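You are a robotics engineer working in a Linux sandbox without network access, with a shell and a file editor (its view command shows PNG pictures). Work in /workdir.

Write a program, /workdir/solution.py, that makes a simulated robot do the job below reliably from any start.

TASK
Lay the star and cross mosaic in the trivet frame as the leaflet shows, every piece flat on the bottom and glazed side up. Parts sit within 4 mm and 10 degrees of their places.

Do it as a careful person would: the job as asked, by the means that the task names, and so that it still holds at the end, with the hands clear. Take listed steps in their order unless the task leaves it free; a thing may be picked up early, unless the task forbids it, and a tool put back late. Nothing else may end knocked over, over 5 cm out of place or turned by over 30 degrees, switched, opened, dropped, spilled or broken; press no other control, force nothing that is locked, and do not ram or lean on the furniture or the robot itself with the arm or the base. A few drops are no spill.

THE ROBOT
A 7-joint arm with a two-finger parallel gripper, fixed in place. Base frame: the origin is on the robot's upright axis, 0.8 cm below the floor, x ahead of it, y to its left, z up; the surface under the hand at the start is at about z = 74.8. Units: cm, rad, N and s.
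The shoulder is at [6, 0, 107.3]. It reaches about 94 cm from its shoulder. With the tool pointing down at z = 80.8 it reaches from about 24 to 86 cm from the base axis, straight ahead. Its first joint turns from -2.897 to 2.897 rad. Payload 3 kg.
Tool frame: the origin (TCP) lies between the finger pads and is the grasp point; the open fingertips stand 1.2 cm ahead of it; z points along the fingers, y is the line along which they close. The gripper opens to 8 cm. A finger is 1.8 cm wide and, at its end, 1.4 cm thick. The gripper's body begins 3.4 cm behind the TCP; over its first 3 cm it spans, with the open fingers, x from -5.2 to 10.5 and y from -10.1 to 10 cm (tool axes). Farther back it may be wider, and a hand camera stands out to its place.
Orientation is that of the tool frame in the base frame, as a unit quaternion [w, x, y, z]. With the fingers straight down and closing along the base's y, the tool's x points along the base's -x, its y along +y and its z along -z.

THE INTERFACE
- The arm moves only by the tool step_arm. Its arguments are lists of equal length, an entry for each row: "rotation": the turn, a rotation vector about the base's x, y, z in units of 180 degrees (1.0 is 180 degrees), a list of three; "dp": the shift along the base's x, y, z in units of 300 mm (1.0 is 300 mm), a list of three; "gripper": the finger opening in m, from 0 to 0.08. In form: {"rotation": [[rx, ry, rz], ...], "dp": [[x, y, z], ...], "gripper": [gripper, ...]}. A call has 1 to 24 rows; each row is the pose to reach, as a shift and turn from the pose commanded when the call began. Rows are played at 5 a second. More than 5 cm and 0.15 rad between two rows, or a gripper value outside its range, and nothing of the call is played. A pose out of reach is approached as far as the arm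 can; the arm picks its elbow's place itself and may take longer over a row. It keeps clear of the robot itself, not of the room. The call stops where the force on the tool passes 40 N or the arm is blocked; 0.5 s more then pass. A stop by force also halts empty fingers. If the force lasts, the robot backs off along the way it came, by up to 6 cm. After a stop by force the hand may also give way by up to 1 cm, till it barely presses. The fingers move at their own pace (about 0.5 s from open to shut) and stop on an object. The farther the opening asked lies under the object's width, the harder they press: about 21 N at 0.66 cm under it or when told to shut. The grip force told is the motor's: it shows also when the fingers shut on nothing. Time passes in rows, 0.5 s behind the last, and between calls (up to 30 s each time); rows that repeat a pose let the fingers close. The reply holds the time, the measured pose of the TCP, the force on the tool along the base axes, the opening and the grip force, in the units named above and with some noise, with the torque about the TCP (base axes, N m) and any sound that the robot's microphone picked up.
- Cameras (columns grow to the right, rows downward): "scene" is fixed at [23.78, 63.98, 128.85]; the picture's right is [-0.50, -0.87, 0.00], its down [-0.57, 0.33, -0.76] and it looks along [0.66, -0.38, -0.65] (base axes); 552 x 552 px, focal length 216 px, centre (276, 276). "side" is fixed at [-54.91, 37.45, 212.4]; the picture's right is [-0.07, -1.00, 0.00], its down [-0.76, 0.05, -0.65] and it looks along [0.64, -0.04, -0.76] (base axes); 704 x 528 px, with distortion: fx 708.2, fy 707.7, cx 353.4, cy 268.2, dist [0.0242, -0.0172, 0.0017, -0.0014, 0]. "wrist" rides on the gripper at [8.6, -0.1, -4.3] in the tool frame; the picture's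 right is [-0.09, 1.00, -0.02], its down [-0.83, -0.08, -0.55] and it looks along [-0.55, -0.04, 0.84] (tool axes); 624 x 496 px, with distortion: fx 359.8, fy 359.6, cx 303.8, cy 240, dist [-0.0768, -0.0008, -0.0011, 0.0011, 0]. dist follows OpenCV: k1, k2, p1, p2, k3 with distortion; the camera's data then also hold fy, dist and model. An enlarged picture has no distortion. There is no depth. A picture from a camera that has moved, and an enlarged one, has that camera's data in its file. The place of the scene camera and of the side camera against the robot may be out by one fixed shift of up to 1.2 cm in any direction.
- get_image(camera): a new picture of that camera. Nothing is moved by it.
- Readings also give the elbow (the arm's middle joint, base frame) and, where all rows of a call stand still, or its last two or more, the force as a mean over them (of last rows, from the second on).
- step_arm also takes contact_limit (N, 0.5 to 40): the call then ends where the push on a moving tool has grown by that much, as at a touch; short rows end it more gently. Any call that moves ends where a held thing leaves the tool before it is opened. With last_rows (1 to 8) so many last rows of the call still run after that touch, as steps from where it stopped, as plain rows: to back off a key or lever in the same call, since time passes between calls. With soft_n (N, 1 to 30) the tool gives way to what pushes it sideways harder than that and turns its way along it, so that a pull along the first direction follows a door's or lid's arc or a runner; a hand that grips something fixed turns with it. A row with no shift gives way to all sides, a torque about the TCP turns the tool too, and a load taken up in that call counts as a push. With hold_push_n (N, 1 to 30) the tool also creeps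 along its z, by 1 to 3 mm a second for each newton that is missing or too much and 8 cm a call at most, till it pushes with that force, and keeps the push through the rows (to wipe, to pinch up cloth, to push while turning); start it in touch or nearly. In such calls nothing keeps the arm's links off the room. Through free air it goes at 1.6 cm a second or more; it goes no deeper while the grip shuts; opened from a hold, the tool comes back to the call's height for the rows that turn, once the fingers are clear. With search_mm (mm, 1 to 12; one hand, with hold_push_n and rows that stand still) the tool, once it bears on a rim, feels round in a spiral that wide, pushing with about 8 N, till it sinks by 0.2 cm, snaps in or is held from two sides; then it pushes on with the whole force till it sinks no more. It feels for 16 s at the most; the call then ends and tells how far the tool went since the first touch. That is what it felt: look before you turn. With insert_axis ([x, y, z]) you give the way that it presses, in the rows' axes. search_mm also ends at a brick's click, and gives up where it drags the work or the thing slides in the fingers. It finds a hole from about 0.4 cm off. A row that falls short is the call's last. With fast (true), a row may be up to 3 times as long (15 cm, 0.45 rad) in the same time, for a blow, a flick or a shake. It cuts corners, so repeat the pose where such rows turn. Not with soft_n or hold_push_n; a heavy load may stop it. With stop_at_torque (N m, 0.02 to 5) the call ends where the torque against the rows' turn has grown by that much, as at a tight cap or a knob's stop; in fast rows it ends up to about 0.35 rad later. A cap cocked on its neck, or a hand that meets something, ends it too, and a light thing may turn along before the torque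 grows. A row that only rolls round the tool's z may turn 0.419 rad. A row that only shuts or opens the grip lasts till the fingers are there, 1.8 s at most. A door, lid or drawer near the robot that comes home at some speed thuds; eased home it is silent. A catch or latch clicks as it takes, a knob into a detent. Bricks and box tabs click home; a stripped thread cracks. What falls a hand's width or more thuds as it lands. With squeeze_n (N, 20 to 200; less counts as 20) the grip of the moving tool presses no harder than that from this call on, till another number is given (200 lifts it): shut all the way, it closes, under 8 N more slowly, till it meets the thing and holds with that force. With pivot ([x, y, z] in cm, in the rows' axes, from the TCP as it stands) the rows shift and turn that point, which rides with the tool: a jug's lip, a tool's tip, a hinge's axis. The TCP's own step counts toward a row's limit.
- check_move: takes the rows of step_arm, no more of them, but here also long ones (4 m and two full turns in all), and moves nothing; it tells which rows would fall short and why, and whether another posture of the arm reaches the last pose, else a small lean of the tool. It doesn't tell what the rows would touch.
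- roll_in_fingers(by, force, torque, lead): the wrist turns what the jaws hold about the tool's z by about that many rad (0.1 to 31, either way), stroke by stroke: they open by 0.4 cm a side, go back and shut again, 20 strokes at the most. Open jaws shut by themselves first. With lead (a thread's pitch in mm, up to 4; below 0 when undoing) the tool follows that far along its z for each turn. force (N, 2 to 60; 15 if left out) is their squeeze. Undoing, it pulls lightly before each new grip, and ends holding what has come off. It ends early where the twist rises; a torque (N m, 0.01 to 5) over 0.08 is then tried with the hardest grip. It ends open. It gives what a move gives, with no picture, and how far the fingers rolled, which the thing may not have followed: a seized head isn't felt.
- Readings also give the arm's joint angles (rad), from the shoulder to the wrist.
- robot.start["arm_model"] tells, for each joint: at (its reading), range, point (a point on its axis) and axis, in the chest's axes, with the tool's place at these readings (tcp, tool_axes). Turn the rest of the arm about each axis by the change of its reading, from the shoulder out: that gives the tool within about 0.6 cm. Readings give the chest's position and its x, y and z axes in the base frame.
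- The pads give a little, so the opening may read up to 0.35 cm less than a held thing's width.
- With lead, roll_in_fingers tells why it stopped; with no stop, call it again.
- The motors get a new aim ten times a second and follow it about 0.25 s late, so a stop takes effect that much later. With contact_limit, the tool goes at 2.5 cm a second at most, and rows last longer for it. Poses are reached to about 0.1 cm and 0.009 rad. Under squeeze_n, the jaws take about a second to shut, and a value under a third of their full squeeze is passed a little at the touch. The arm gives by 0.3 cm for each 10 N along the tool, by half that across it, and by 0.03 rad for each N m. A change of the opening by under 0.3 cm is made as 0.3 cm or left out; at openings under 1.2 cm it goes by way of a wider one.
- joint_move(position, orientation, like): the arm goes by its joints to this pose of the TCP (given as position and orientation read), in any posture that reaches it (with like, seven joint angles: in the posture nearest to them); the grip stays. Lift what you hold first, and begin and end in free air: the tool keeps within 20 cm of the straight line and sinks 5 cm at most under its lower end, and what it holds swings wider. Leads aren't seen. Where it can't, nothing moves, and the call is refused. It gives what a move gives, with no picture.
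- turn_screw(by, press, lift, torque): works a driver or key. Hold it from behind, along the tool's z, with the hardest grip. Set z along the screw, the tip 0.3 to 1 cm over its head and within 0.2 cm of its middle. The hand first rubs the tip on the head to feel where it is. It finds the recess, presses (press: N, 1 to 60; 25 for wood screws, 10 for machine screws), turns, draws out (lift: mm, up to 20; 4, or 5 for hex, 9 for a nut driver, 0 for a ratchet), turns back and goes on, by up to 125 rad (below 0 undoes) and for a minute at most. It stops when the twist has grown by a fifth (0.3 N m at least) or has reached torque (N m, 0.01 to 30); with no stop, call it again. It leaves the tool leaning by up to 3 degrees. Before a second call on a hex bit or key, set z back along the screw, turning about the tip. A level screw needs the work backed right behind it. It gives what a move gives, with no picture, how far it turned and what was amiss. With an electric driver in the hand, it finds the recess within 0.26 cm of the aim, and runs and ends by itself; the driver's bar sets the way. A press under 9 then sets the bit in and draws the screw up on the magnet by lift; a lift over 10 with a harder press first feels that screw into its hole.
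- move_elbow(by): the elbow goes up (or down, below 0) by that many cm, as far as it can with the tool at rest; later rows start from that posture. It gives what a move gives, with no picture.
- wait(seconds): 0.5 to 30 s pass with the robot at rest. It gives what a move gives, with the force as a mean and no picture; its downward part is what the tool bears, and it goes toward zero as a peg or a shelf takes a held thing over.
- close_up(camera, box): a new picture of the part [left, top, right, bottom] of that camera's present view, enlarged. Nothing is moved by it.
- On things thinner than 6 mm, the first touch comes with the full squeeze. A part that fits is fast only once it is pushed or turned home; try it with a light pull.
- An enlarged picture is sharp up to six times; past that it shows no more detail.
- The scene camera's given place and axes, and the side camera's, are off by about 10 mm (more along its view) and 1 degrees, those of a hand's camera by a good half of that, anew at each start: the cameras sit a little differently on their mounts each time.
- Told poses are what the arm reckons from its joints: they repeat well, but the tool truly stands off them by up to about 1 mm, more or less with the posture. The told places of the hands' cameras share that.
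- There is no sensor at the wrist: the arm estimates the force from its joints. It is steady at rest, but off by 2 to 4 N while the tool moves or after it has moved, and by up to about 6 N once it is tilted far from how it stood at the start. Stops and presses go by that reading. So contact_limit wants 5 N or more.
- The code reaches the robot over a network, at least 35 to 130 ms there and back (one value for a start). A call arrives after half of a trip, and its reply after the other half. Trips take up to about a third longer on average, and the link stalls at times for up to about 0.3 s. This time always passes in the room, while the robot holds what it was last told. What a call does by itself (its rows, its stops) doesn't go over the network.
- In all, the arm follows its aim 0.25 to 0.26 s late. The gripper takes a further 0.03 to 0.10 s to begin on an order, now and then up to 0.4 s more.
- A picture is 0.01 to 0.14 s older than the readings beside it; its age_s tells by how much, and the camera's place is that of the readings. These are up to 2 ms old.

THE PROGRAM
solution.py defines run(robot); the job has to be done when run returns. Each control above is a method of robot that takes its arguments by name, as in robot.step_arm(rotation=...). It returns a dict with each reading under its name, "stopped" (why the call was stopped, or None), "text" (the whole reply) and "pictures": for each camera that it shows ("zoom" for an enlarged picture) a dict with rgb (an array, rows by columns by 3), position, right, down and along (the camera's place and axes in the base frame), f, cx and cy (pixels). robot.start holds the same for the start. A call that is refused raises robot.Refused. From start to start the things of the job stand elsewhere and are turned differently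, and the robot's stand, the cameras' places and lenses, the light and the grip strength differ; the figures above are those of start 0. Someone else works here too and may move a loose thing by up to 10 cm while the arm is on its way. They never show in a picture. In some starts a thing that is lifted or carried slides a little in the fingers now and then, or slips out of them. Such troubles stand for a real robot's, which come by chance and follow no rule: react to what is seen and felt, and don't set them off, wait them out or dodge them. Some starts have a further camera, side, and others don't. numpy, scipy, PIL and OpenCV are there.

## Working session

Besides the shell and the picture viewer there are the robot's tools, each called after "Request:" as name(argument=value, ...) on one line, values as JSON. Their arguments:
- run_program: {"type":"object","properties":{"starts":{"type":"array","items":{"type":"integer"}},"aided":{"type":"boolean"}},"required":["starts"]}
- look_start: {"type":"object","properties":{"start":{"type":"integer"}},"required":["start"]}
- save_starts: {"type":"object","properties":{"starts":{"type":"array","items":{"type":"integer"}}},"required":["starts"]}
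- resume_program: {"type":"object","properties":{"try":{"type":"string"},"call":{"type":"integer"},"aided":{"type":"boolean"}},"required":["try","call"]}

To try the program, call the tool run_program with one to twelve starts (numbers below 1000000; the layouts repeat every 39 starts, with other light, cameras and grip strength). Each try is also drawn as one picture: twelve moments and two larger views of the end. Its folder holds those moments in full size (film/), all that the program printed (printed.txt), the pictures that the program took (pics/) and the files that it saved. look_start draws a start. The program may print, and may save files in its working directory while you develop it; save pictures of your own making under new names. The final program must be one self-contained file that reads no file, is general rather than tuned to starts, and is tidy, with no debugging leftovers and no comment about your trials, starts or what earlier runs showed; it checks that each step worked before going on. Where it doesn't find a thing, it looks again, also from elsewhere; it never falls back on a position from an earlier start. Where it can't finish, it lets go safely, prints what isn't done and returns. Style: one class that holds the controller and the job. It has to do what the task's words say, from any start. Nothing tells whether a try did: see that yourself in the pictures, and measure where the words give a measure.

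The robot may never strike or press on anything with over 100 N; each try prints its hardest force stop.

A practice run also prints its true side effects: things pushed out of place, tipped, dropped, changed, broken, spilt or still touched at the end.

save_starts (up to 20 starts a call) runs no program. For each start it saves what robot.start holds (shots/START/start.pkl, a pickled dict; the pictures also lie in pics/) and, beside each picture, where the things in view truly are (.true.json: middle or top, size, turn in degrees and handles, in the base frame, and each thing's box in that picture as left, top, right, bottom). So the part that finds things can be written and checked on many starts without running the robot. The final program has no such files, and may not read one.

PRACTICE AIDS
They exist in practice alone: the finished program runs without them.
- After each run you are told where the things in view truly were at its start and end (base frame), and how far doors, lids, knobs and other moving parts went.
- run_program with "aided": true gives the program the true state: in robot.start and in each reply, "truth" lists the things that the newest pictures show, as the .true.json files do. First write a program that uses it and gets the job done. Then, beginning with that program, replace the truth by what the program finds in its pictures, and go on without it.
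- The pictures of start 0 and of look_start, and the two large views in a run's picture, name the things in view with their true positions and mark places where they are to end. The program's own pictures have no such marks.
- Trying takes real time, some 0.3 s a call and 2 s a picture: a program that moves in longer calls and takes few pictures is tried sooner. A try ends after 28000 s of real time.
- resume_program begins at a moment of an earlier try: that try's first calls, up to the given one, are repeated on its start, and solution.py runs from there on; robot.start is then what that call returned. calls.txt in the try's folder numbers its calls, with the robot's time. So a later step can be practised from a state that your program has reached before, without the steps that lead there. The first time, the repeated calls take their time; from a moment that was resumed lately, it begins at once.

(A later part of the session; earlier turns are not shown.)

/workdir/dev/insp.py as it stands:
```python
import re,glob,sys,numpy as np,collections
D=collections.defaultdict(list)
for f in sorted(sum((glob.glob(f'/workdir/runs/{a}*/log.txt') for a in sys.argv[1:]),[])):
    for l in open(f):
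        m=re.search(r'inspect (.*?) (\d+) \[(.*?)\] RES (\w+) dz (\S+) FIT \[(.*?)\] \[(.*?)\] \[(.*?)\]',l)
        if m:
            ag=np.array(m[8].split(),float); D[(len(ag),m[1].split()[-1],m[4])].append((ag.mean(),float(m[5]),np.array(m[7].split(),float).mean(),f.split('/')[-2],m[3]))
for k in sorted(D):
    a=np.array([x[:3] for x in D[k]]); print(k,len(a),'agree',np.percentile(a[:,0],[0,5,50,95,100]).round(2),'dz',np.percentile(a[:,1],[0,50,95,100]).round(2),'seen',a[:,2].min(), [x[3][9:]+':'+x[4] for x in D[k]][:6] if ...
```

```bash
cd /workdir && sed -n 421,820p dev/parts/e_job.py; cat dev/parts/z_debug.py; cat dev/mk.sh
```

```text
        if there:
            slot.lies = level_pose(*carried(pose, [0, 0, THICK])[:2], FLOOR, yaw_of(pose))
        return there

    def review(self, kind=None):
        """Check every slot from two sides, and look round the frame for missing pieces of a kind."""
        views = [self.view_frame()]
        sights = [self.sight_slot(slot) for slot in self.slots]
        views.append(self.look_at(carried(self.frame, [0, 0, RIM]), 22, unlike=views[0]))
        self.locate_frame(views[1])
        unseen = [slot for slot, sight in zip(self.slots, sights)
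                  if not self.inspect(slot, [sight, self.sight_slot(slot)]) and slot.lies is not None]
        self.notice(views[0], self.frame[:3, 3], 20)
        if kind:
            self.notice_tumbled(views, kind, self.frame[:3, 3])
        for slot in unseen:
            if not any(overlap((slot.kind, self.frame @ slot.lies), (piece.kind, piece.pose), -0.5)
                       for piece in self.loose):
                slot.lies = None
                for view in views:
                    self.note_mishap(stance_of(view.tool))

    def look_for(self, kind, spot):
        """Look closely at the place where a piece was last known to be."""
        off_frame = np.linalg.norm(spot[:2] - self.frame[:2, 3])
        if off_frame < 13:
            self.review(kind)
        if off_frame > 8:
            point = np.r_[spot[:2], self.table + THICK]
            views = [self.look_at(point, 26)]
            views.append(self.look_at(point, 22, unlike=views[0]))
            self.locate_frame(views[0])
            self.notice(views[0], point, 20)
            self.notice_tumbled(views, kind, point)

    def search(self, name):
        """Look all over the table and the frame until a piece of this name is found, loose or laid."""
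        def found():
            return any(piece.name == name for piece in self.loose) or not self.empty_slots(name)

        kind = name.split()[-1]
        self.review(kind)
        for radius, lean, turns in ((70, -10, range(-42, 70, 18)), (56, -25, range(68, -50, -22)),
                                    (42, -25, range(-40, 85, 30))):
            if found():
                return
            for view, centre in self.sweep(radius, lean, turns):
                self.notice(view, centre, 32)
        spots = [carried(self.frame, [*turned([0, -11], k * 90 * DEG), 0]) for k in range(4)]
        for spot in spots + [piece.pose[:3, 3] for piece in self.loose]:
            if not found():
                self.look_for(kind, spot)
        if not found():
            raise RuntimeError(f'no {name} was found that lies glazed side up')

    # ------------------------------------------------------------------ planning
    def cost_at(self, stance, lying):
        height = carried(tool_pose(stance), BODY_CORNERS)[:, 2].min() - self.table
        return self.risk(stance) + crowding(min(room(BODY, stance, lying), height), 0.8, 0.2)

    def picking(self, pose, grip, lying):
        """How to take a piece with a grip, less deep where the fingers have no room: cost, stance, grip."""
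        lying = lying[np.linalg.norm(lying[:, :2] - pose[:2, 3], axis=1) < 16]
        fingers = finger_boxes(grip.width, grip.width + 0.6)
        tips = [corner for box in fingers for corner in itertools.product(*box.T)]
        for less in (0, 0.15, 0.25, 0.33):
            shallow = SimpleNamespace(held=grip.held @ level_pose(0, 0, -less / self.size, 0), width=grip.width)
            square = holding(pose, shallow)
            roll = np.clip(square[5], -15 * DEG, 15 * DEG)
            stance = stance_with([0, 0, FINGERTIP], carried(tool_pose(square), [0, 0, FINGERTIP]), [*square[3:5], roll])
            space = room(fingers, stance, lying)
            low = carried(tool_pose(stance), tips)[:, 2].min() < self.table + 0.08
            if space > 0.06 and not low:
                break
        cost = self.cost_at(stance, lying) + crowding(space, 0.5, 0.06) + 100 * low + 30 * less
        return cost + 20 * abs(square[5] - roll) * grip.width, stance, shallow

    def laying(self, slots, grips):
        """For each grip, the cheapest way to lay a piece with it: (cost, slot, pose in the frame)."""
        lying = self.lying(near=self.frame[:3, 3])[::4]
        ways = [(slot, slot.place @ level_pose(0, 0, 0, 2 * np.pi * k / SYMMETRY[slot.kind]))
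                for slot in slots for k in range(SYMMETRY[slot.kind])]
        options = []
        for grip in grips:
            stances = [holding(self.frame @ place, grip) for _, place in ways]
            costs = [self.cost_at(s, lying) + 0.3 * abs(s[3] - azimuth(s) - 20 * DEG) for s in stances]
            options.append((min(costs) + grip.cost, *ways[int(np.argmin(costs))]))
        return options

    def plan(self, pieces):
        """Choose a piece, a grip, a slot and a pose in it. Without a slot, it is to be put down and taken anew."""
        grips = grips_of(pieces[0].kind, self.size)
        options = self.laying(self.empty_slots(pieces[0].name), grips)
        laying = np.array([option[0] for option in options])
        if laying.min() > 100:
            raise RuntimeError(f'the hand cannot get at the place for a {pieces[0].name}')
        plans = []
        for piece in pieces:
            lying = self.lying(without=piece)
            picking = np.array([self.picking(piece.pose, grip, lying)[0] for grip in grips])
            direct = int(np.argmin(picking + laying))
            plans.append((picking[direct] + laying[direct], piece, grips[direct], *options[direct][1:]))
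            picking += [0.3 * grip.cost for grip in grips]
            plans.append((picking.min() + laying.min() + 5, piece, grips[int(picking.argmin())], None, None))
            plans.append((laying.min() + 40, piece, None, None, None))
        return min(plans, key=lambda plan: plan[0])[1:]

    def resting_place(self):
        """A free place on the table from which the held piece is easy to lay."""
        piece, lying = self.held, self.lying()
        cells = self.grid[::4, ::4][self.bare[::4, ::4]]
        awkward = (2 * np.maximum(9 - cKDTree(lying[:, :2]).query(cells)[0], 0) ** 2
                   + np.maximum(15 - cKDTree(self.standing[:, :2]).query(cells)[0], 0) ** 2
                   + 2 * np.maximum(10 - self.inland(cells), 0) ** 2
                   + np.maximum(np.abs(np.linalg.norm(cells - SHOULDER[:2], axis=1) - 60) - 12, 0) ** 2
                   + 0.1 * np.linalg.norm(cells - self.stance[:2], axis=1))
        grips = [grip for grip in grips_of(piece.kind, self.size) if grip.cost < 12]
        laying = [option[0] for option in self.laying(self.empty_slots(piece.name), grips)]
        easiest = np.argsort(laying)[:8]

        def cost(pose):
            stance = holding(pose, piece.grip)
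            later = min(self.picking(pose, grips[k], lying)[0] + laying[k] for k in easiest)
            return 2 * self.cost_at(stance, lying) + 0.3 * abs(stance[3] - self.stance[3]) + later

        return min((level_pose(*cells[awkward.argmin()], self.table, yaw * DEG, self.size)
                    @ level_pose(*np.negative(MIDDLE[piece.kind]), 0, 0) for yaw in range(0, 360, 25)), key=cost)

    def roomier_place(self, piece):
        """Where to slide a piece that cannot be gripped: into a slot close by, else toward room and reach."""
        middle = middle_of(piece.kind, piece.pose)
        for slot in self.empty_slots(piece.name):
            nominal = self.frame @ slot.place
            turn = wrapped(yaw_of(nominal) - yaw_of(piece.pose), 2 * np.pi / SYMMETRY[piece.kind])
            if np.linalg.norm((middle_of(slot.kind, nominal) - middle)[:2]) < 2 and abs(turn) < 25 * DEG:
                return level_pose(*nominal[:3, 3], yaw_of(piece.pose) + turn, self.size)
        lying = np.vstack([self.lying(without=piece), self.standing])
        walls = cKDTree(lying[lying[:, 2] > ring_of(piece.kind, piece.pose)[:, 2].min() + 0.4, :2])
        outline = carried(piece.pose, top_of(piece.kind))[:, :2]

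        def cost(shift):
            length = np.linalg.norm(shift)
            gaps = np.array([walls.query(outline + way * shift / length)[0].min() for way in np.arange(length, 0.1, -0.5)])
            far = np.linalg.norm(middle[:2] + shift - SHOULDER[:2]) - 76
            return (100 * np.maximum(0.4 - gaps, 0).sum() + 3 * max(3 - gaps[0], 0) + max(far, 0)
                    + 3 * max(6 - self.inland([middle[:2] + shift])[0], 0) + 0.2 * length)

        shift = min((turned([length, 0], way * DEG) for length in (0.5, 1.5, 3, 5, 7) for way in range(0, 360, 20)),
                    key=cost)
        return level_pose(*shift, 0, 0) @ piece.pose

    # ------------------------------------------------------------------ handling a piece
    def slide(self, thing, pose, goal):
        """Put the shut fingertips lightly on a loose or laid piece and slide it from its pose to another."""
        kind, lying = thing.kind, self.lying(without=thing, near=pose[:3, 3])
        move = (level_pose(*middle_of(kind, goal)[:2], 0, wrapped(yaw_of(goal) - yaw_of(pose)))
                @ level_pose(*-middle_of(kind, pose)[:2], 0, 0))
        spots = [MIDDLE[kind]] + [spot for spot in MIDDLE[kind] + 0.55 * (OUTLINE[kind] - MIDDLE[kind])
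                                  if depth_in(OUTLINE[kind], [spot])[0] > 0.2]
        ways = []
        for spot, yaw, lean in itertools.product(spots, range(0, 360, 20), np.array([0, 10, -20, -32, -42]) * DEG):
            point = carried(pose, [*spot, THICK])
            start = stance_of(tool_pose(stance_with([np.sign(lean) * FINGER_HALF_WIDTH, 0, FINGERTIP], point,
                                                    [azimuth(point) + yaw * DEG, lean, 0])))
            end = np.r_[carried(move, start[:3]), start[3] + yaw_of(move), start[4:]]
            beside = room(finger_boxes(0, 0), raised(start, -0.3), lying)
            ways.append((self.cost_at(start, lying) + self.cost_at(end, lying) + 5 * max(0.2 - beside, 0)
                         + 3 * np.linalg.norm(np.subtract(spot, MIDDLE[kind])) + 10 * abs(lean)
                         + 0.2 * abs(start[3] - self.stance[3]), start, end))
        cost, start, end = min(ways, key=lambda way: way[0])
        if cost > 100:
            return False
        self.opening = 0.0
        if self.travel(raised(start, 2.5)):
            if self.feel_to(raised(start, 0.4), 0.25):
                self.feel_to(raised(start, -0.12), 0.1)
            self.glide(raised(end, self.stance[2] - end[2]), 0.2, contact_limit=9)
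            self.glide(raised(self.stance, 7), 1.0)
        return True

    def take(self, piece, grip):
        """Look at a piece once more, grip it and lift it a little."""
        _, stance, _ = self.picking(piece.pose, grip, self.lying(without=piece))
        self.opening = min(grip.width + 1.4, 8.0)
        if not self.travel(raised(stance, 7)):
            return False
        view = self.snap()
        spread = 0.2 * np.array(TUMBLING) if self.astray(piece) else SLIDING
        pose, seen, agree = fit_pose([sight_of(view, piece.kind, walls=not self.astray(piece))], piece.pose, spread,
                                     (0.45, 0.3, 0.2, 0.15, 0.1))
        self.notice(view, pose[:3, 3], 14)
        self.forget(piece)
        if seen < 0.5 or agree < 0.6:
            return False
        piece.pose, name = pose, piece.name
        self.replace([old for old in self.loose
                      if np.linalg.norm(middle_of(old.kind, old.pose) - middle_of(piece.kind, pose)) < 1], piece)
        lying = self.lying(without=piece)
        cost, stance, piece.grip = self.picking(pose, grip, lying)
        if cost > 100 or piece.name != name:
            return False
        spare = next((by for by in (1.4, 1.1, 0.8)
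                      if room(finger_boxes(grip.width, grip.width + 1.5 * by), stance, lying) > 0.06), 0.55)
        self.opening = min(grip.width + spare, 8.0)
        self.forget(piece)
        if self.glide(raised(stance, 2.5), 1.5):
            self.feel_to(stance, 0.2)
        if self.stance[2] > stance[2] + 0.15 or abs(self.set_fingers(0) + 0.1 - grip.width) > 0.35:
            self.note_mishap(stance)
            self.set_fingers(max(grip.width, self.reading['finger_gap']) + spare)
            self.glide(raised(stance, 5), 1.0)
            return False
        self.held = piece
        lowest = ring_of(piece.kind, pose)[:, 2].min()
        self.glide(raised(stance, self.table + CARRY * self.size - lowest), 0.6)
        return self.still_held()

    def still_held(self):
        if self.held and self.reading['stopped']:
            self.settle()
        if self.reading['finger_gap'] < 0.3:
            self.held = None
        return self.held is not None

    def sight_held(self, walls):
        self.settle()
        pose = read_pose(self.reading) @ self.held.grip.held
        view = self.zoom(np.vstack([ring_of(self.held.kind, pose, z) for z in (0, THICK)]))
        return sight_of(view, self.held.kind, walls=walls)

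    def measure_held(self):
        """See how the piece sits in the fingers now. False if that cannot be made out."""
        grip, sight = self.held.grip, self.sight_held(walls=True)
        to_pads = np.linalg.inv(sight.view.pose) @ sight.view.tool @ level_pose(0, 0, 1, 0)
        fits = []
        for aside, down, pitch in itertools.product((0, -0.4, 0.4), (0, 0.3), (0, -0.2, 0.2, -0.4, 0.4)):
            start = offset_pose([aside, 0, down, 0, pitch, 0]) @ level_pose(0, 0, -1, 0) @ grip.held
            offset, _, agree = fit_edges([sight], lambda d: [to_pads @ offset_pose(d) @ start],
                                         (0.07 + abs(aside) / 2, 0.03, 0.15, 0.01, 0.1, 0.03),
                                         (0.35, 0.25, 0.2, 0.2, 0.15, 0.1))
            unlikely = 0.15 * abs(aside) + 0.1 * down + 0.1 * abs(pitch)
            fits.append((agree[0] - unlikely, level_pose(0, 0, 1, 0) @ offset_pose(offset) @ start))
        agree, held = max(fits, key=lambda fit: fit[0])
        if agree > 0.58:
            grip.held = held
        return agree > 0.58

    def let_go(self):
        self.set_fingers(self.reading['finger_gap'] + 0.8)
        self.held = None
        self.glide(raised(self.stance, 1.5), 0.5)
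        self.glide(raised(self.stance, 7))

    def put_down(self):
        """Put the held piece on a free part of the table."""
        for _ in range(3):
            pose = self.resting_place()
            arrived = self.travel(raised(holding(pose, self.held.grip), CARRY * self.size))
            if arrived and self.still_held():
                self.measure_held()
                self.feel_to(raised(holding(pose, self.held.grip), -0.08), 0.2)
                self.let_go()
            if not self.still_held():
                return
        raise RuntimeError('no free place on the table could be reached')

    def lay(self, slot, place):
        """Carry the held piece over its slot, line it up by sight and lower it in."""
        piece, grip = self.held, self.held.grip
        for _ in range(4):
            arrived = self.travel(raised(holding(self.frame @ place, grip), (CARRY - FLOOR) * self.size))
            if not (self.still_held() and arrived and self.measure_held()):
                return False
            view, before = self.snap(), self.frame
            if not self.locate_frame(view, [(piece.kind, view.tool @ grip.held)]):
                return False
            goal, lying = holding(self.frame @ place, grip), self.lying()
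            if self.cost_at(goal, lying) > 100:
                return False
            if apart('frame', self.frame, before) > 0.8:
                continue
            fingers = finger_boxes(grip.width, grip.width + 0.8)
            drop = next((by for by in np.arange(-0.08, 1.2, 0.03) if room(fingers, raised(goal, by), lying) > 0.12), 1.2)
            if self.lower(goal, drop):
                self.let_go()
                return True
            if not self.still_held():
                return False
            self.glide(raised(self.stance, 1.5), 0.5)
        self.note_mishap(self.stance)
        return False

    def lower(self, goal, drop):
        """Come down to drop above a stance, taking out what the arm is off by. False if the piece snags or shifts."""
        lead = np.zeros(6)
        clear = THICK * self.size + 0.25
        for height in np.linspace(clear + 0.6, clear, 4):
            if not self.feel_to(raised(goal, height) + lead, 0.2):
                return False
            lead[:3] += 0.5 * (raised(goal, height)[:3] - self.reading['position'])
        self.feel_to(raised(goal, drop) + lead, 0.1)
        if not self.still_held() or self.reading['position'][2] > goal[2] + max(drop, 0) + 0.2:
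            return False
        sight = self.sight_held(walls=False)
        _, _, agree = fit_pose([sight], sight.view.tool @ self.held.grip.held, 0.05 * np.array(TUMBLING), (0.1, 0.1))
        return self.still_held() and agree > 0.5

    def glance(self, slot):
        """Check from where the hand is, else from two other places, how a piece lies in a slot."""
        if not (self.locate_frame(self.snap(), [(slot.kind, self.frame @ slot.place)])
                and self.inspect(slot, [self.sight_slot(slot)])):
            slot.lies = None
            self.review(slot.kind)

    # ------------------------------------------------------------------ the steps
    def off_by(self, slot):
        return self.size * apart(slot.kind, slot.lies, slot.place)

    def tidy(self):
        """Slide home a laid piece that is a little off. False if there is none."""
        for slot in self.slots:
            if slot.lies is not None and slot.slid < 4 and self.off_by(slot) > SNUG + 0.05 * slot.slid:
                slot.slid += 1
                if self.slide(slot, self.frame @ slot.lies, self.frame @ slot.place):
                    self.glance(slot)
                return True
        return False

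    def advance(self):
        """Handle one piece: first any that has gone astray, else one for the leaflet's next step."""
        name = self.empty_slots()[0].name
        self.loose = [piece for piece in self.loose if self.empty_slots(piece.name) or piece.kind == 'star']
        strays = sorted((piece for piece in self.loose if self.astray(piece) and self.empty_slots(piece.name)),
                        key=lambda piece: -middle_of(piece.kind, piece.pose)[2])
        pieces = strays[:1] or [piece for piece in self.loose if piece.name == name]
        if not pieces:
            self.search(name)
            return
        piece, grip, slot, place = self.plan(pieces)
        if grip is None:
            goal = self.roomier_place(piece)
            if not self.slide(piece, piece.pose, goal):
                raise RuntimeError(f'the hand cannot get at a {piece.name}')
            self.forget(piece)
            self.look_for(piece.kind, middle_of(piece.kind, goal))
        elif not self.take(piece, grip):
            self.look_for(piece.kind, middle_of(piece.kind, piece.pose))
        elif slot and piece.name == name and len(strays) < 2:
            if self.lay(slot, place):
                self.glance(slot)
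                return
            if self.still_held():
                self.put_down()
                spot = self.stance
                self.review()
                self.look_for(piece.kind, spot)
            else:
                self.look_for(piece.kind, self.stance)
        else:
            self.put_down()
            self.look_for(piece.kind, self.stance)

    def lay_all(self):
        for _ in range(70):
            if not any(map(self.astray, self.loose)) and self.tidy():
                continue
            if self.empty_slots():
                self.advance()
                continue
            self.review()
            if not self.empty_slots() and not self.tidy():
                return
        raise RuntimeError('too many steps went wrong')

    def withdraw(self):
        """Set down what is held and lift the hand clear."""
        if self.still_held():
            self.feel_to(raised(self.stance, -CARRY - 0.5), 0.2)
            self.let_go()
        self.glide(raised(self.stance, max(self.table + 15 - self.stance[2], 0)))

    def run(self):
        try:
            self.prepare()
            self.lay_all()
        except (RuntimeError, self.robot.Refused) as trouble:
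            print(f'The job is not finished: {trouble}.')
        self.withdraw()
        undone = [slot.name for slot in self.slots if slot.lies is None or self.off_by(slot) > ALLOWED]
        if undone:
            print(f'Not in place: {", ".join(undone)}.')
        elif self.slots:
            print(f'All pieces lie flat, at most {10 * max(map(self.off_by, self.slots)):.1f} mm off their places.')


def run(robot):
    MosaicJob(robot).run()


# ======================= debugging tail
import pickle, time, traceback, functools
_LOG = []; _PICS = []; _JOB = [None]
np.set_printoptions(precision=2, suppress=True, linewidth=250)
def _f(a):
    if isinstance(a, np.ndarray) and a.shape == (4, 4):
        return 'P(%.2f %.2f %.2f y%.1f t%.1f)' % (*a[:3, 3], yaw_of(a) / DEG, np.degrees(np.arccos(min(1, abs(a[2, 2]) / np.linalg.norm(a[:3, 2])))))
    if isinstance(a, np.ndarray) and a.shape == (6,) and a[2] > 50: return 'S(%.2f %.2f %.2f y%.1f l%.1f r%.1f)' % (*a[:3], *(a[3:] / DEG))
    if isinstance(a, SimpleNamespace):
        if hasattr(a, 'colours'): return 'view%d' % getattr(a, 'n', -1)
        return '<' + ' '.join(_f(v) for k, v in vars(a).items() if k in ('name', 'pose', 'place', 'width', 'cost', 'held')) + '>'
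    if isinstance(a, (list, tuple)): return '[' + ', '.join(_f(x) for x in a[:13]) + ']'
    if isinstance(a, (float, np.floating)): return '%.2f' % a
    return str(a)[:60].replace('\n', '')
def _log(*a): _LOG.append('%6.1f c%d ' % (_JOB[0].reading['time_s'], _JOB[0].robot.calls) + ' '.join(x if isinstance(x, str) else _f(x) for x in a))
def _wrap(name, after=None, args=True):
    if not hasattr(MosaicJob, name): return
    old = getattr(MosaicJob, name)
    def new(self, *a, **k):
        r = old(self, *a, **k)
        _log(name, *(a if args else ()), '->', r, *(after(self, *a) if after else ()))
        return r
    setattr(MosaicJob, name, new)
for _n in 'plan take lay put_down search touch_floor resting_place roomier_place slide review look_for view_frame note_mishap'.split(): _wrap(_n)
_wrap('find_frame', lambda s: (s.frame, s.size)); _wrap('read_leaflet', lambda s: (s.leaflet, [x.name for x in s.slots[8:12]]))
_wrap('fit_mount', lambda s, *a: (len(a[0]), s.correction, s.frame, '%.4f' % s.size), False)
_wrap('survey', lambda s: (len(s.loose), ''.join(sorted(p.name[:2] for p in s.loose)), [p.vivid for p in s.loose if p.kind == 'star'], len(s.standing)))
_wrap('notice_tumbled', lambda s, v, k, c: ([p for p in s.loose if p.kind == k],))
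_wrap('set_fingers'); _wrap('measure_held', lambda s: (s.held.grip.held, max(f[2][0] for f in _FITS[-30:]), _FITS[-30][2]) if s.held else ())
_wrap('locate_frame', lambda s, *a: (s.frame,), False)
_wrap('lower', lambda s, g, d: ('off mm', 10 * (np.array(s.reading['position']) - raised(g, d)[:3])))
_FITS = []
_insp = MosaicJob.inspect
def _i(slot, sights):
    r = _insp(slot, sights); f = max(_FITS[-9:], key=lambda f: f[2].mean())
    dz = np.abs(ring_of(slot.kind, offset_pose(f[0] / 10))[:, 2]).max()
    _log('inspect', slot.name, str(next(i for i, x in enumerate(_JOB[0].slots) if x is slot)), [s.view for s in sights], 'RES', 'P' if r else 'None' if slot.lies is not None or len(sights) == 1 else 'Pempty', 'dz', dz, 'FIT', *f, 'off', _JOB[0].off_by(slot) if r else 0)
    return r
MosaicJob.inspect = staticmethod(_i)
_play = MosaicJob.play
def _p(self, st, **k):
    r = _play(self, st, **k)
    if not r: _log('!! STOP', st[-1], 'at', self.stance, str(self.reading['stopped']), self.reading['force'], str([v for x, v in self.reading.items() if 'reach' in x]))
    else: _log('   move', st[-1], 'err', 10 * (np.array(self.reading['position']) - st[-1][:3]), (stance_of(read_pose(self.reading)) - st[-1])[3:] / DEG, 'gap', self.reading['finger_gap'], 'F', self.reading['force'], 'j', self.reading['joint angles'][:3])
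    return r
MosaicJob.play = _p
_mv = make_view
def make_view(picture, correction):
    v = _mv(picture, correction); v.picture = picture; return v
_snap = MosaicJob.view_of
def _s(self, *a, **k):
    v = _snap(self, *a, **k); v.n = len(_PICS)
    _PICS.append(dict(picture=v.picture, correction=self.correction, tool=v.tool, gap=v.gap, frame=self.frame, size=self.size, table=self.table, laid=self.laid(), t=self.reading['time_s'], truth=self.robot.truth,
                      held=(self.held.kind, self.held.grip.held) if self.held else None)); _log('   snap', v)
    return v
MosaicJob.view_of = _s
_fe = fit_edges
def fit_edges(sights, *a):
    r = _fe(sights, *a)
    who = [f.name for f in traceback.extract_stack(limit=5)]
    _FITS.append((r[0] * 10, r[1], r[2]))
    if not {'find_pieces', 'find_tumbled', 'inspect'} & set(who) and 'measure_held' not in who: _log('   fit', sights[0].kind, r[0] * 10, r[1], r[2])
    return r
class _Spy:
    def __init__(self, robot): self.r = robot; self.start = robot.start; self.Refused = robot.Refused; self.truth = None; self.calls = 0
    def __getattr__(self, name):
        def call(**k):
            r = getattr(self.r, name)(**k); self.calls += 1
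            if name in ('get_image', 'close_up'): self.truth = r.get('truth')
            if name in ('move_elbow', 'joint_move'): _log('   ' + name, r['joint angles'])
            if any('sound' in x or 'heard' in x for x in r): _log('!! SOUND', str({x: v for x, v in r.items() if 'sound' in x or 'heard' in x}))
            return r
        return call
def _things(T): return T['things'] if isinstance(T, dict) else T
def _score(job, robot):
    T = _things(robot.get_image(camera='wrist')['truth'])
    t = [t for t in T if t['name'] == 'trivet frame'][0]; s = job.size; y = t['yaw'] * DEG
    F = level_pose(*(np.array(t['centre'][:2]) + turned([0, 3.5 * s], y)), t['foot_top_z'][0], y, s); out = []
    for slot in job.slots:
        P = F @ slot.place; want = carried(P, [*{'edge': (0, 1.58), 'corner': (1.53, 1.53)}.get(slot.kind, (0, 0)), THICK / 2])
        c = [t for t in T if t['name'] == slot.kind + ' piece']
        if not c: out.append((999, 0, 0)); continue
        t = min(c, key=lambda t: np.linalg.norm(t['centre'] - want))
        out.append((10 * np.linalg.norm((t['centre'] - want)[:2]), 10 * abs(t['centre'][2] - want[2]), abs(wrapped(t['yaw'] * DEG - yaw_of(P), 2 * np.pi / SYMMETRY[slot.kind])) / DEG))
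    _log('SCORE', str(np.round(out, 1).tolist())); print('worst mm/dz/deg', np.max(out, axis=0).round(1))
def run(robot):
    job = _JOB[0] = MosaicJob(_Spy(robot)); t0 = time.process_time()
    try:
        job.run()
        if 'truth' in robot.start: _score(job, robot)
    except Exception:
        _LOG.append('!! ' + traceback.format_exc()); print(traceback.format_exc()[-400:])
    open('log.txt', 'w').write('\n'.join(_LOG) + '\n')
    state = {k: v for k, v in vars(job).items() if k not in ('robot', 'reading')}
    pickle.dump((_PICS, state), open('log.pkl', 'wb'))
    print('cpu %.0f pics %d stops %d' % (time.process_time() - t0, len(_PICS), sum('!!' in l for l in _LOG)))
#!/bin/bash
cd /workdir/dev
if [ "$1" = final ]; then cat parts/[a-y]_*.py > ../solution.py; else cat parts/[a-z]_*.py > ../solution.py; fi
python -m py_compile ../solution.py && wc -l ../solution.py
```

```bash
cd /workdir && python3 dev/insp.py 018 | tail -30; cat dev/brief.sh; W=200 dev/brief.sh 018_start19 | grep -v inspect | sed -n 1,90p
```

```text
(1, 'corner', 'P') 61 agree [0.85 0.87 0.92 1.   1.  ] dz [0. 0. 0. 0.] seen 1.0 
(1, 'cross', 'P') 10 agree [0.96 0.97 0.99 0.99 0.99] dz [0. 0. 0. 0.] seen 1.0 
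(1, 'edge', 'P') 41 agree [0.9  0.97 0.99 1.   1.  ] dz [0. 0. 0. 0.] seen 1.0 
(1, 'star', 'None') 1 agree [0.66 0.66 0.66 0.66 0.66] dz [0. 0. 0. 0.] seen 1.0 ['19:view100']
(1, 'star', 'P') 39 agree [0.75 0.76 0.86 0.94 0.96] dz [0. 0. 0. 0.] seen 1.0 
(2, 'corner', 'None') 1 agree [0.84 0.84 0.84 0.84 0.84] dz [0.42 0.42 0.42 0.42] seen 1.0 ['26:view102, view116']
(2, 'corner', 'P') 51 agree [0.76 0.8  0.9  1.   1.  ] dz [0.01 0.05 0.26 0.59] seen 1.0 
(2, 'cross', 'P') 12 agree [0.87 0.91 0.95 0.97 0.98] dz [0.03 0.05 0.13 0.15] seen 1.0 
(2, 'cross', 'Pempty') 1 agree [0.38 0.38 0.38 0.38 0.38] dz [0.43 0.43 0.43 0.43] seen 1.0 
(2, 'edge', 'P') 52 agree [0.89 0.93 0.96 0.98 0.99] dz [0.01 0.04 0.11 0.21] seen 1.0 
(2, 'star', 'P') 51 agree [0.84 0.85 0.92 0.98 0.98] dz [0.01 0.04 0.14 0.47] seen 1.0 
(2, 'star', 'Pempty') 1 agree [0.42 0.42 0.42 0.42 0.42] dz [0.23 0.23 0.23 0.23] seen 1.0 
#!/bin/bash
# brief.sh RUN [from] [to]
grep -v '   move\|   fit\|   snap\|set_fingers\| plan \|view_frame\|RES P\|locate_frame -> True\|measure_held -> True\|lower .*-> True\|fit_mount -> True' runs/$1/log.txt | sed 's/stopped in row [0-9]*: the force on the tool changed by as much as was asked.*along[^[]*/TOUCH /; s/ t0.0//g' | cut -c1-${W:-200} | sed -n "${2:-1},${3:-400}p"
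   7.7 c6 find_frame -> None P(68.19 17.63 74.20 y-53.2) 1.06
  11.7 c9 read_leaflet -> view2 [89.96 35.66 -0.79 42.81] [blue star, blue star, yellow star, yellow star]
  44.5 c26 !! STOP S(68.85 17.36 74.56 y55.4 l0.0 r0.0) at S(68.85 17.40 75.47 y55.5 l-0.0 r0.2) TOUCH [-0.80, -0.40, 2.30] []
  45.7 c27 touch_floor -> 74.23
  77.9 c54 survey -> None 13 blblcococococrededededyeye [1.30, 0.78, 1.30, 0.68] 1402
 104.5 c66 note_mishap S(38.73 51.15 75.36 y127.0 l0.0 r0.0) -> None
 107.5 c68 take <corner P(39.55 49.23 73.37 y37.0)> <P(2.02 0.51 1.99 y-90.0) 0.80 0.00> -> False
 114.8 c75 locate_frame -> False P(68.84 17.35 73.35 y-53.0)
 114.8 c75 notice_tumbled [view18, view19] corner [39.76 50.75 74.57] -> None [<corner P(85.39 10.81 73.37 y-179.5)>, <corner P(74.24 5.43 73.37 y-12.4)>, <corner P(88.06 -6.02 73.37 y106.6)>, <corner
 114.8 c75 look_for corner [39.76 50.75 74.67] -> None
 128.8 c83 take <corner P(74.11 5.45 73.37 y-12.8)> <P(2.02 0.51 1.99 y-90.0) 0.80 0.00> -> True
 147.1 c99 lay <corner P(-6.40 -6.40 0.80 y0.0)> P(-6.40 -6.40 0.80 y0.0) -> True
 158.3 c108 slide <corner P(-6.40 -6.40 0.80 y0.0)> P(59.44 18.53 74.24 y-51.2) P(59.21 18.69 74.24 y-53.0) -> True
 172.2 c119 take <corner P(46.65 54.88 73.37 y29.1)> <P(2.02 -0.51 1.99 y180.0) 0.80 0.00> -> True
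 189.0 c131 !! STOP S(68.78 9.32 76.47 y36.7 l0.7 r-0.0) at S(68.76 9.36 77.01 y36.7 l0.6 r0.0) TOUCH [-2.70, -0.10, -0.80] []
 190.1 c132 lower S(68.79 9.33 76.25 y36.7 l0.7 r-0.0) 0.25 -> False off mm [-0.28  0.26  5.08]
 207.9 c149 lay <corner P(6.40 -6.40 0.80 y90.0)> P(6.40 -6.40 0.80 y90.0) -> True
 218.9 c158 slide <corner P(6.40 -6.40 0.80 y90.0)> P(67.58 7.91 74.25 y36.6) P(67.50 7.73 74.25 y37.0) -> True
 236.0 c170 take <corner P(85.19 10.88 73.37 y-178.7)> <P(2.02 -0.51 1.99 y180.0) 0.80 0.00> -> True
 254.7 c186 lay <corner P(6.40 6.40 0.80 y180.0)> P(6.40 6.40 0.80 y180.0) -> True
 265.9 c195 slide <corner P(6.40 6.40 0.80 y180.0)> P(78.36 16.13 74.23 y126.1) P(78.49 16.02 74.23 y126.9) -> True
 281.1 c206 take <corner P(87.91 -5.96 73.37 y107.5)> <P(1.86 0.51 2.33 y-90.0 t10.0) 0.80 1.46> -> True
 306.3 c224 lay <corner P(-6.40 6.40 0.80 y-90.0)> P(-6.40 6.40 0.80 y-90.0) -> True
 320.8 c235 take <edge P(50.89 22.55 73.37 y-64.1)> <P(2.02 -0.00 1.99 y-90.0) 1.81 0.00> -> True
 339.6 c251 lay <edge P(0.00 -6.40 0.80 y0.0)> P(0.00 -6.40 0.80 y0.0) -> True
 355.9 c263 take <edge P(43.70 32.27 73.37 y70.0)> <P(2.02 -0.00 1.99 y-90.0) 1.81 0.00> -> True
 382.0 c282 lay <edge P(-6.40 0.00 0.80 y-90.0)> P(-6.40 0.00 0.80 y-90.0) -> True
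 396.2 c293 take <edge P(80.67 -14.71 73.37 y-95.0)> <P(0.00 -1.71 1.99 y180.0) 3.19 0.50> -> True
 417.2 c310 lay <edge P(6.40 -0.00 0.80 y90.0)> P(6.40 -0.00 0.80 y90.0) -> True
 430.0 c320 !! STOP S(87.61 22.36 75.21 y162.4 l-28.0 r0.0) at S(87.56 22.40 76.17 y162.6 l-28.0 r0.0) TOUCH [-0.70, 0.00, 2.10] []
 430.0 c320 note_mishap S(87.61 22.36 75.21 y162.4 l-28.0 r0.0) -> None
 432.8 c322 take <edge P(85.84 22.92 73.37 y-107.6)> <P(-2.50 0.00 0.75 y90.0 t28.0) 1.81 10.93> -> False
 440.0 c329 notice_tumbled [view71, view72] edge [86.98 22.56 74.57] -> None [<edge P(85.87 22.93 73.37 y-107.7)>]
 440.0 c329 look_for edge [86.98 22.56 74.67] -> None
 453.1 c337 take <edge P(85.84 22.92 73.37 y-107.6)> <P(-2.56 0.00 0.36 y90.0 t35.0) 1.81 14.77> -> True
 453.1 c337 resting_place -> P(76.88 2.41 73.37 y-110.0)
 462.3 c341 !! STOP S(78.38 1.86 75.01 y160.0 l-49.3 r-0.0) at S(78.39 1.84 75.45 y160.0 l-48.3 r-0.0) TOUCH [-4.30, 0.80, -0.80] []
 465.9 c344 put_down -> None
 471.4 c350 notice_tumbled [view75, view76] edge [78.39  1.84 74.57] -> None [<edge P(77.20 2.27 73.37 y-110.4)>]
 471.4 c350 look_for edge S(78.39 1.84 83.95 y160.0 l-48.3 r-0.0) -> None
 485.0 c358 take <edge P(77.22 2.30 73.37 y-110.3)> <P(0.00 1.71 1.99 y-0.0) 3.19 0.50> -> True
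 505.9 c375 lay <edge P(0.00 6.40 0.80 y180.0)> P(0.00 6.40 0.80 y180.0) -> True
 522.5 c387 take <blue star P(66.15 43.73 73.37 y33.8)> <P(0.00 -0.00 1.69 y-157.5) 5.79 0.00> -> True
 541.4 c404 lay <blue star P(3.20 3.20 0.80 y0.0)> P(3.20 3.20 0.80 y45.0) -> True
 556.4 c415 take <blue star P(74.87 32.54 73.37 y38.4)> <P(0.00 0.00 1.69 y-112.5) 5.79 0.00> -> True
 573.7 c431 lay <blue star P(-3.20 -3.20 0.80 y0.0)> P(-3.20 -3.20 0.80 y45.0) -> True
 587.3 c442 take <yellow star P(52.01 37.78 73.37 y40.1)> <P(0.00 0.00 1.69 y157.5) 5.79 0.00> -> True
 606.3 c459 lay <yellow star P(3.20 -3.20 0.80 y0.0)> P(3.20 -3.20 0.80 y90.0) -> True
 616.3 c494 notice_tumbled [view101, view115] star [68.86 17.35 73.36] -> None [<yellow star P(30.34 47.05 73.37 y24.5)>]
 616.3 c494 review star -> None
 639.9 c504 take <yellow star P(30.37 47.07 73.37 y24.2)> <P(0.00 0.00 1.69 y-22.5) 5.79 0.00> -> True
 660.5 c521 lay <yellow star P(-3.20 3.20 0.80 y0.0)> P(-3.20 3.20 0.80 y-45.0) -> True
 674.8 c532 take <cross P(42.42 21.69 73.37 y75.6)> <P(0.00 0.00 1.69 y-135.0) 4.35 0.00> -> True
 695.5 c550 lay <cross P(0.00 0.00 0.80 y0.0)> P(0.00 0.00 0.80 y0.0) -> True
 704.7 c585 review -> None
 709.6 c586 SCORE [[0.5, 0.1, 0.0], [0.2, 0.1, 0.0], [1.0, 0.1, 0.0], [0.8, 0.1, 1.0], [0.6, 0.1, 0.0], [1.0, 0.1, 0.0], [1.1, 0.1, 1.0], [0.3, 0.1, 0.0], [0.6, 0.1, 0.0], [0.5, 0.1, 0.0], [0.1, 0.1, 
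```

```bash
cd /workdir && ls runs | tail -12; ls runs/018_start19; du -sh runs; df -h /workdir | tail -1
```

```text
017_start7
017_start8
018_start19
018_start24
018_start25
018_start26
018_start27
018_start29
018_start30
018_start31
018_start32
018_start7
calls.txt
film
film.png
log.pkl
log.txt
pics
printed.txt
solution.py
9.0G	runs
/dev/vda        252G   11G   71G  14% /
```

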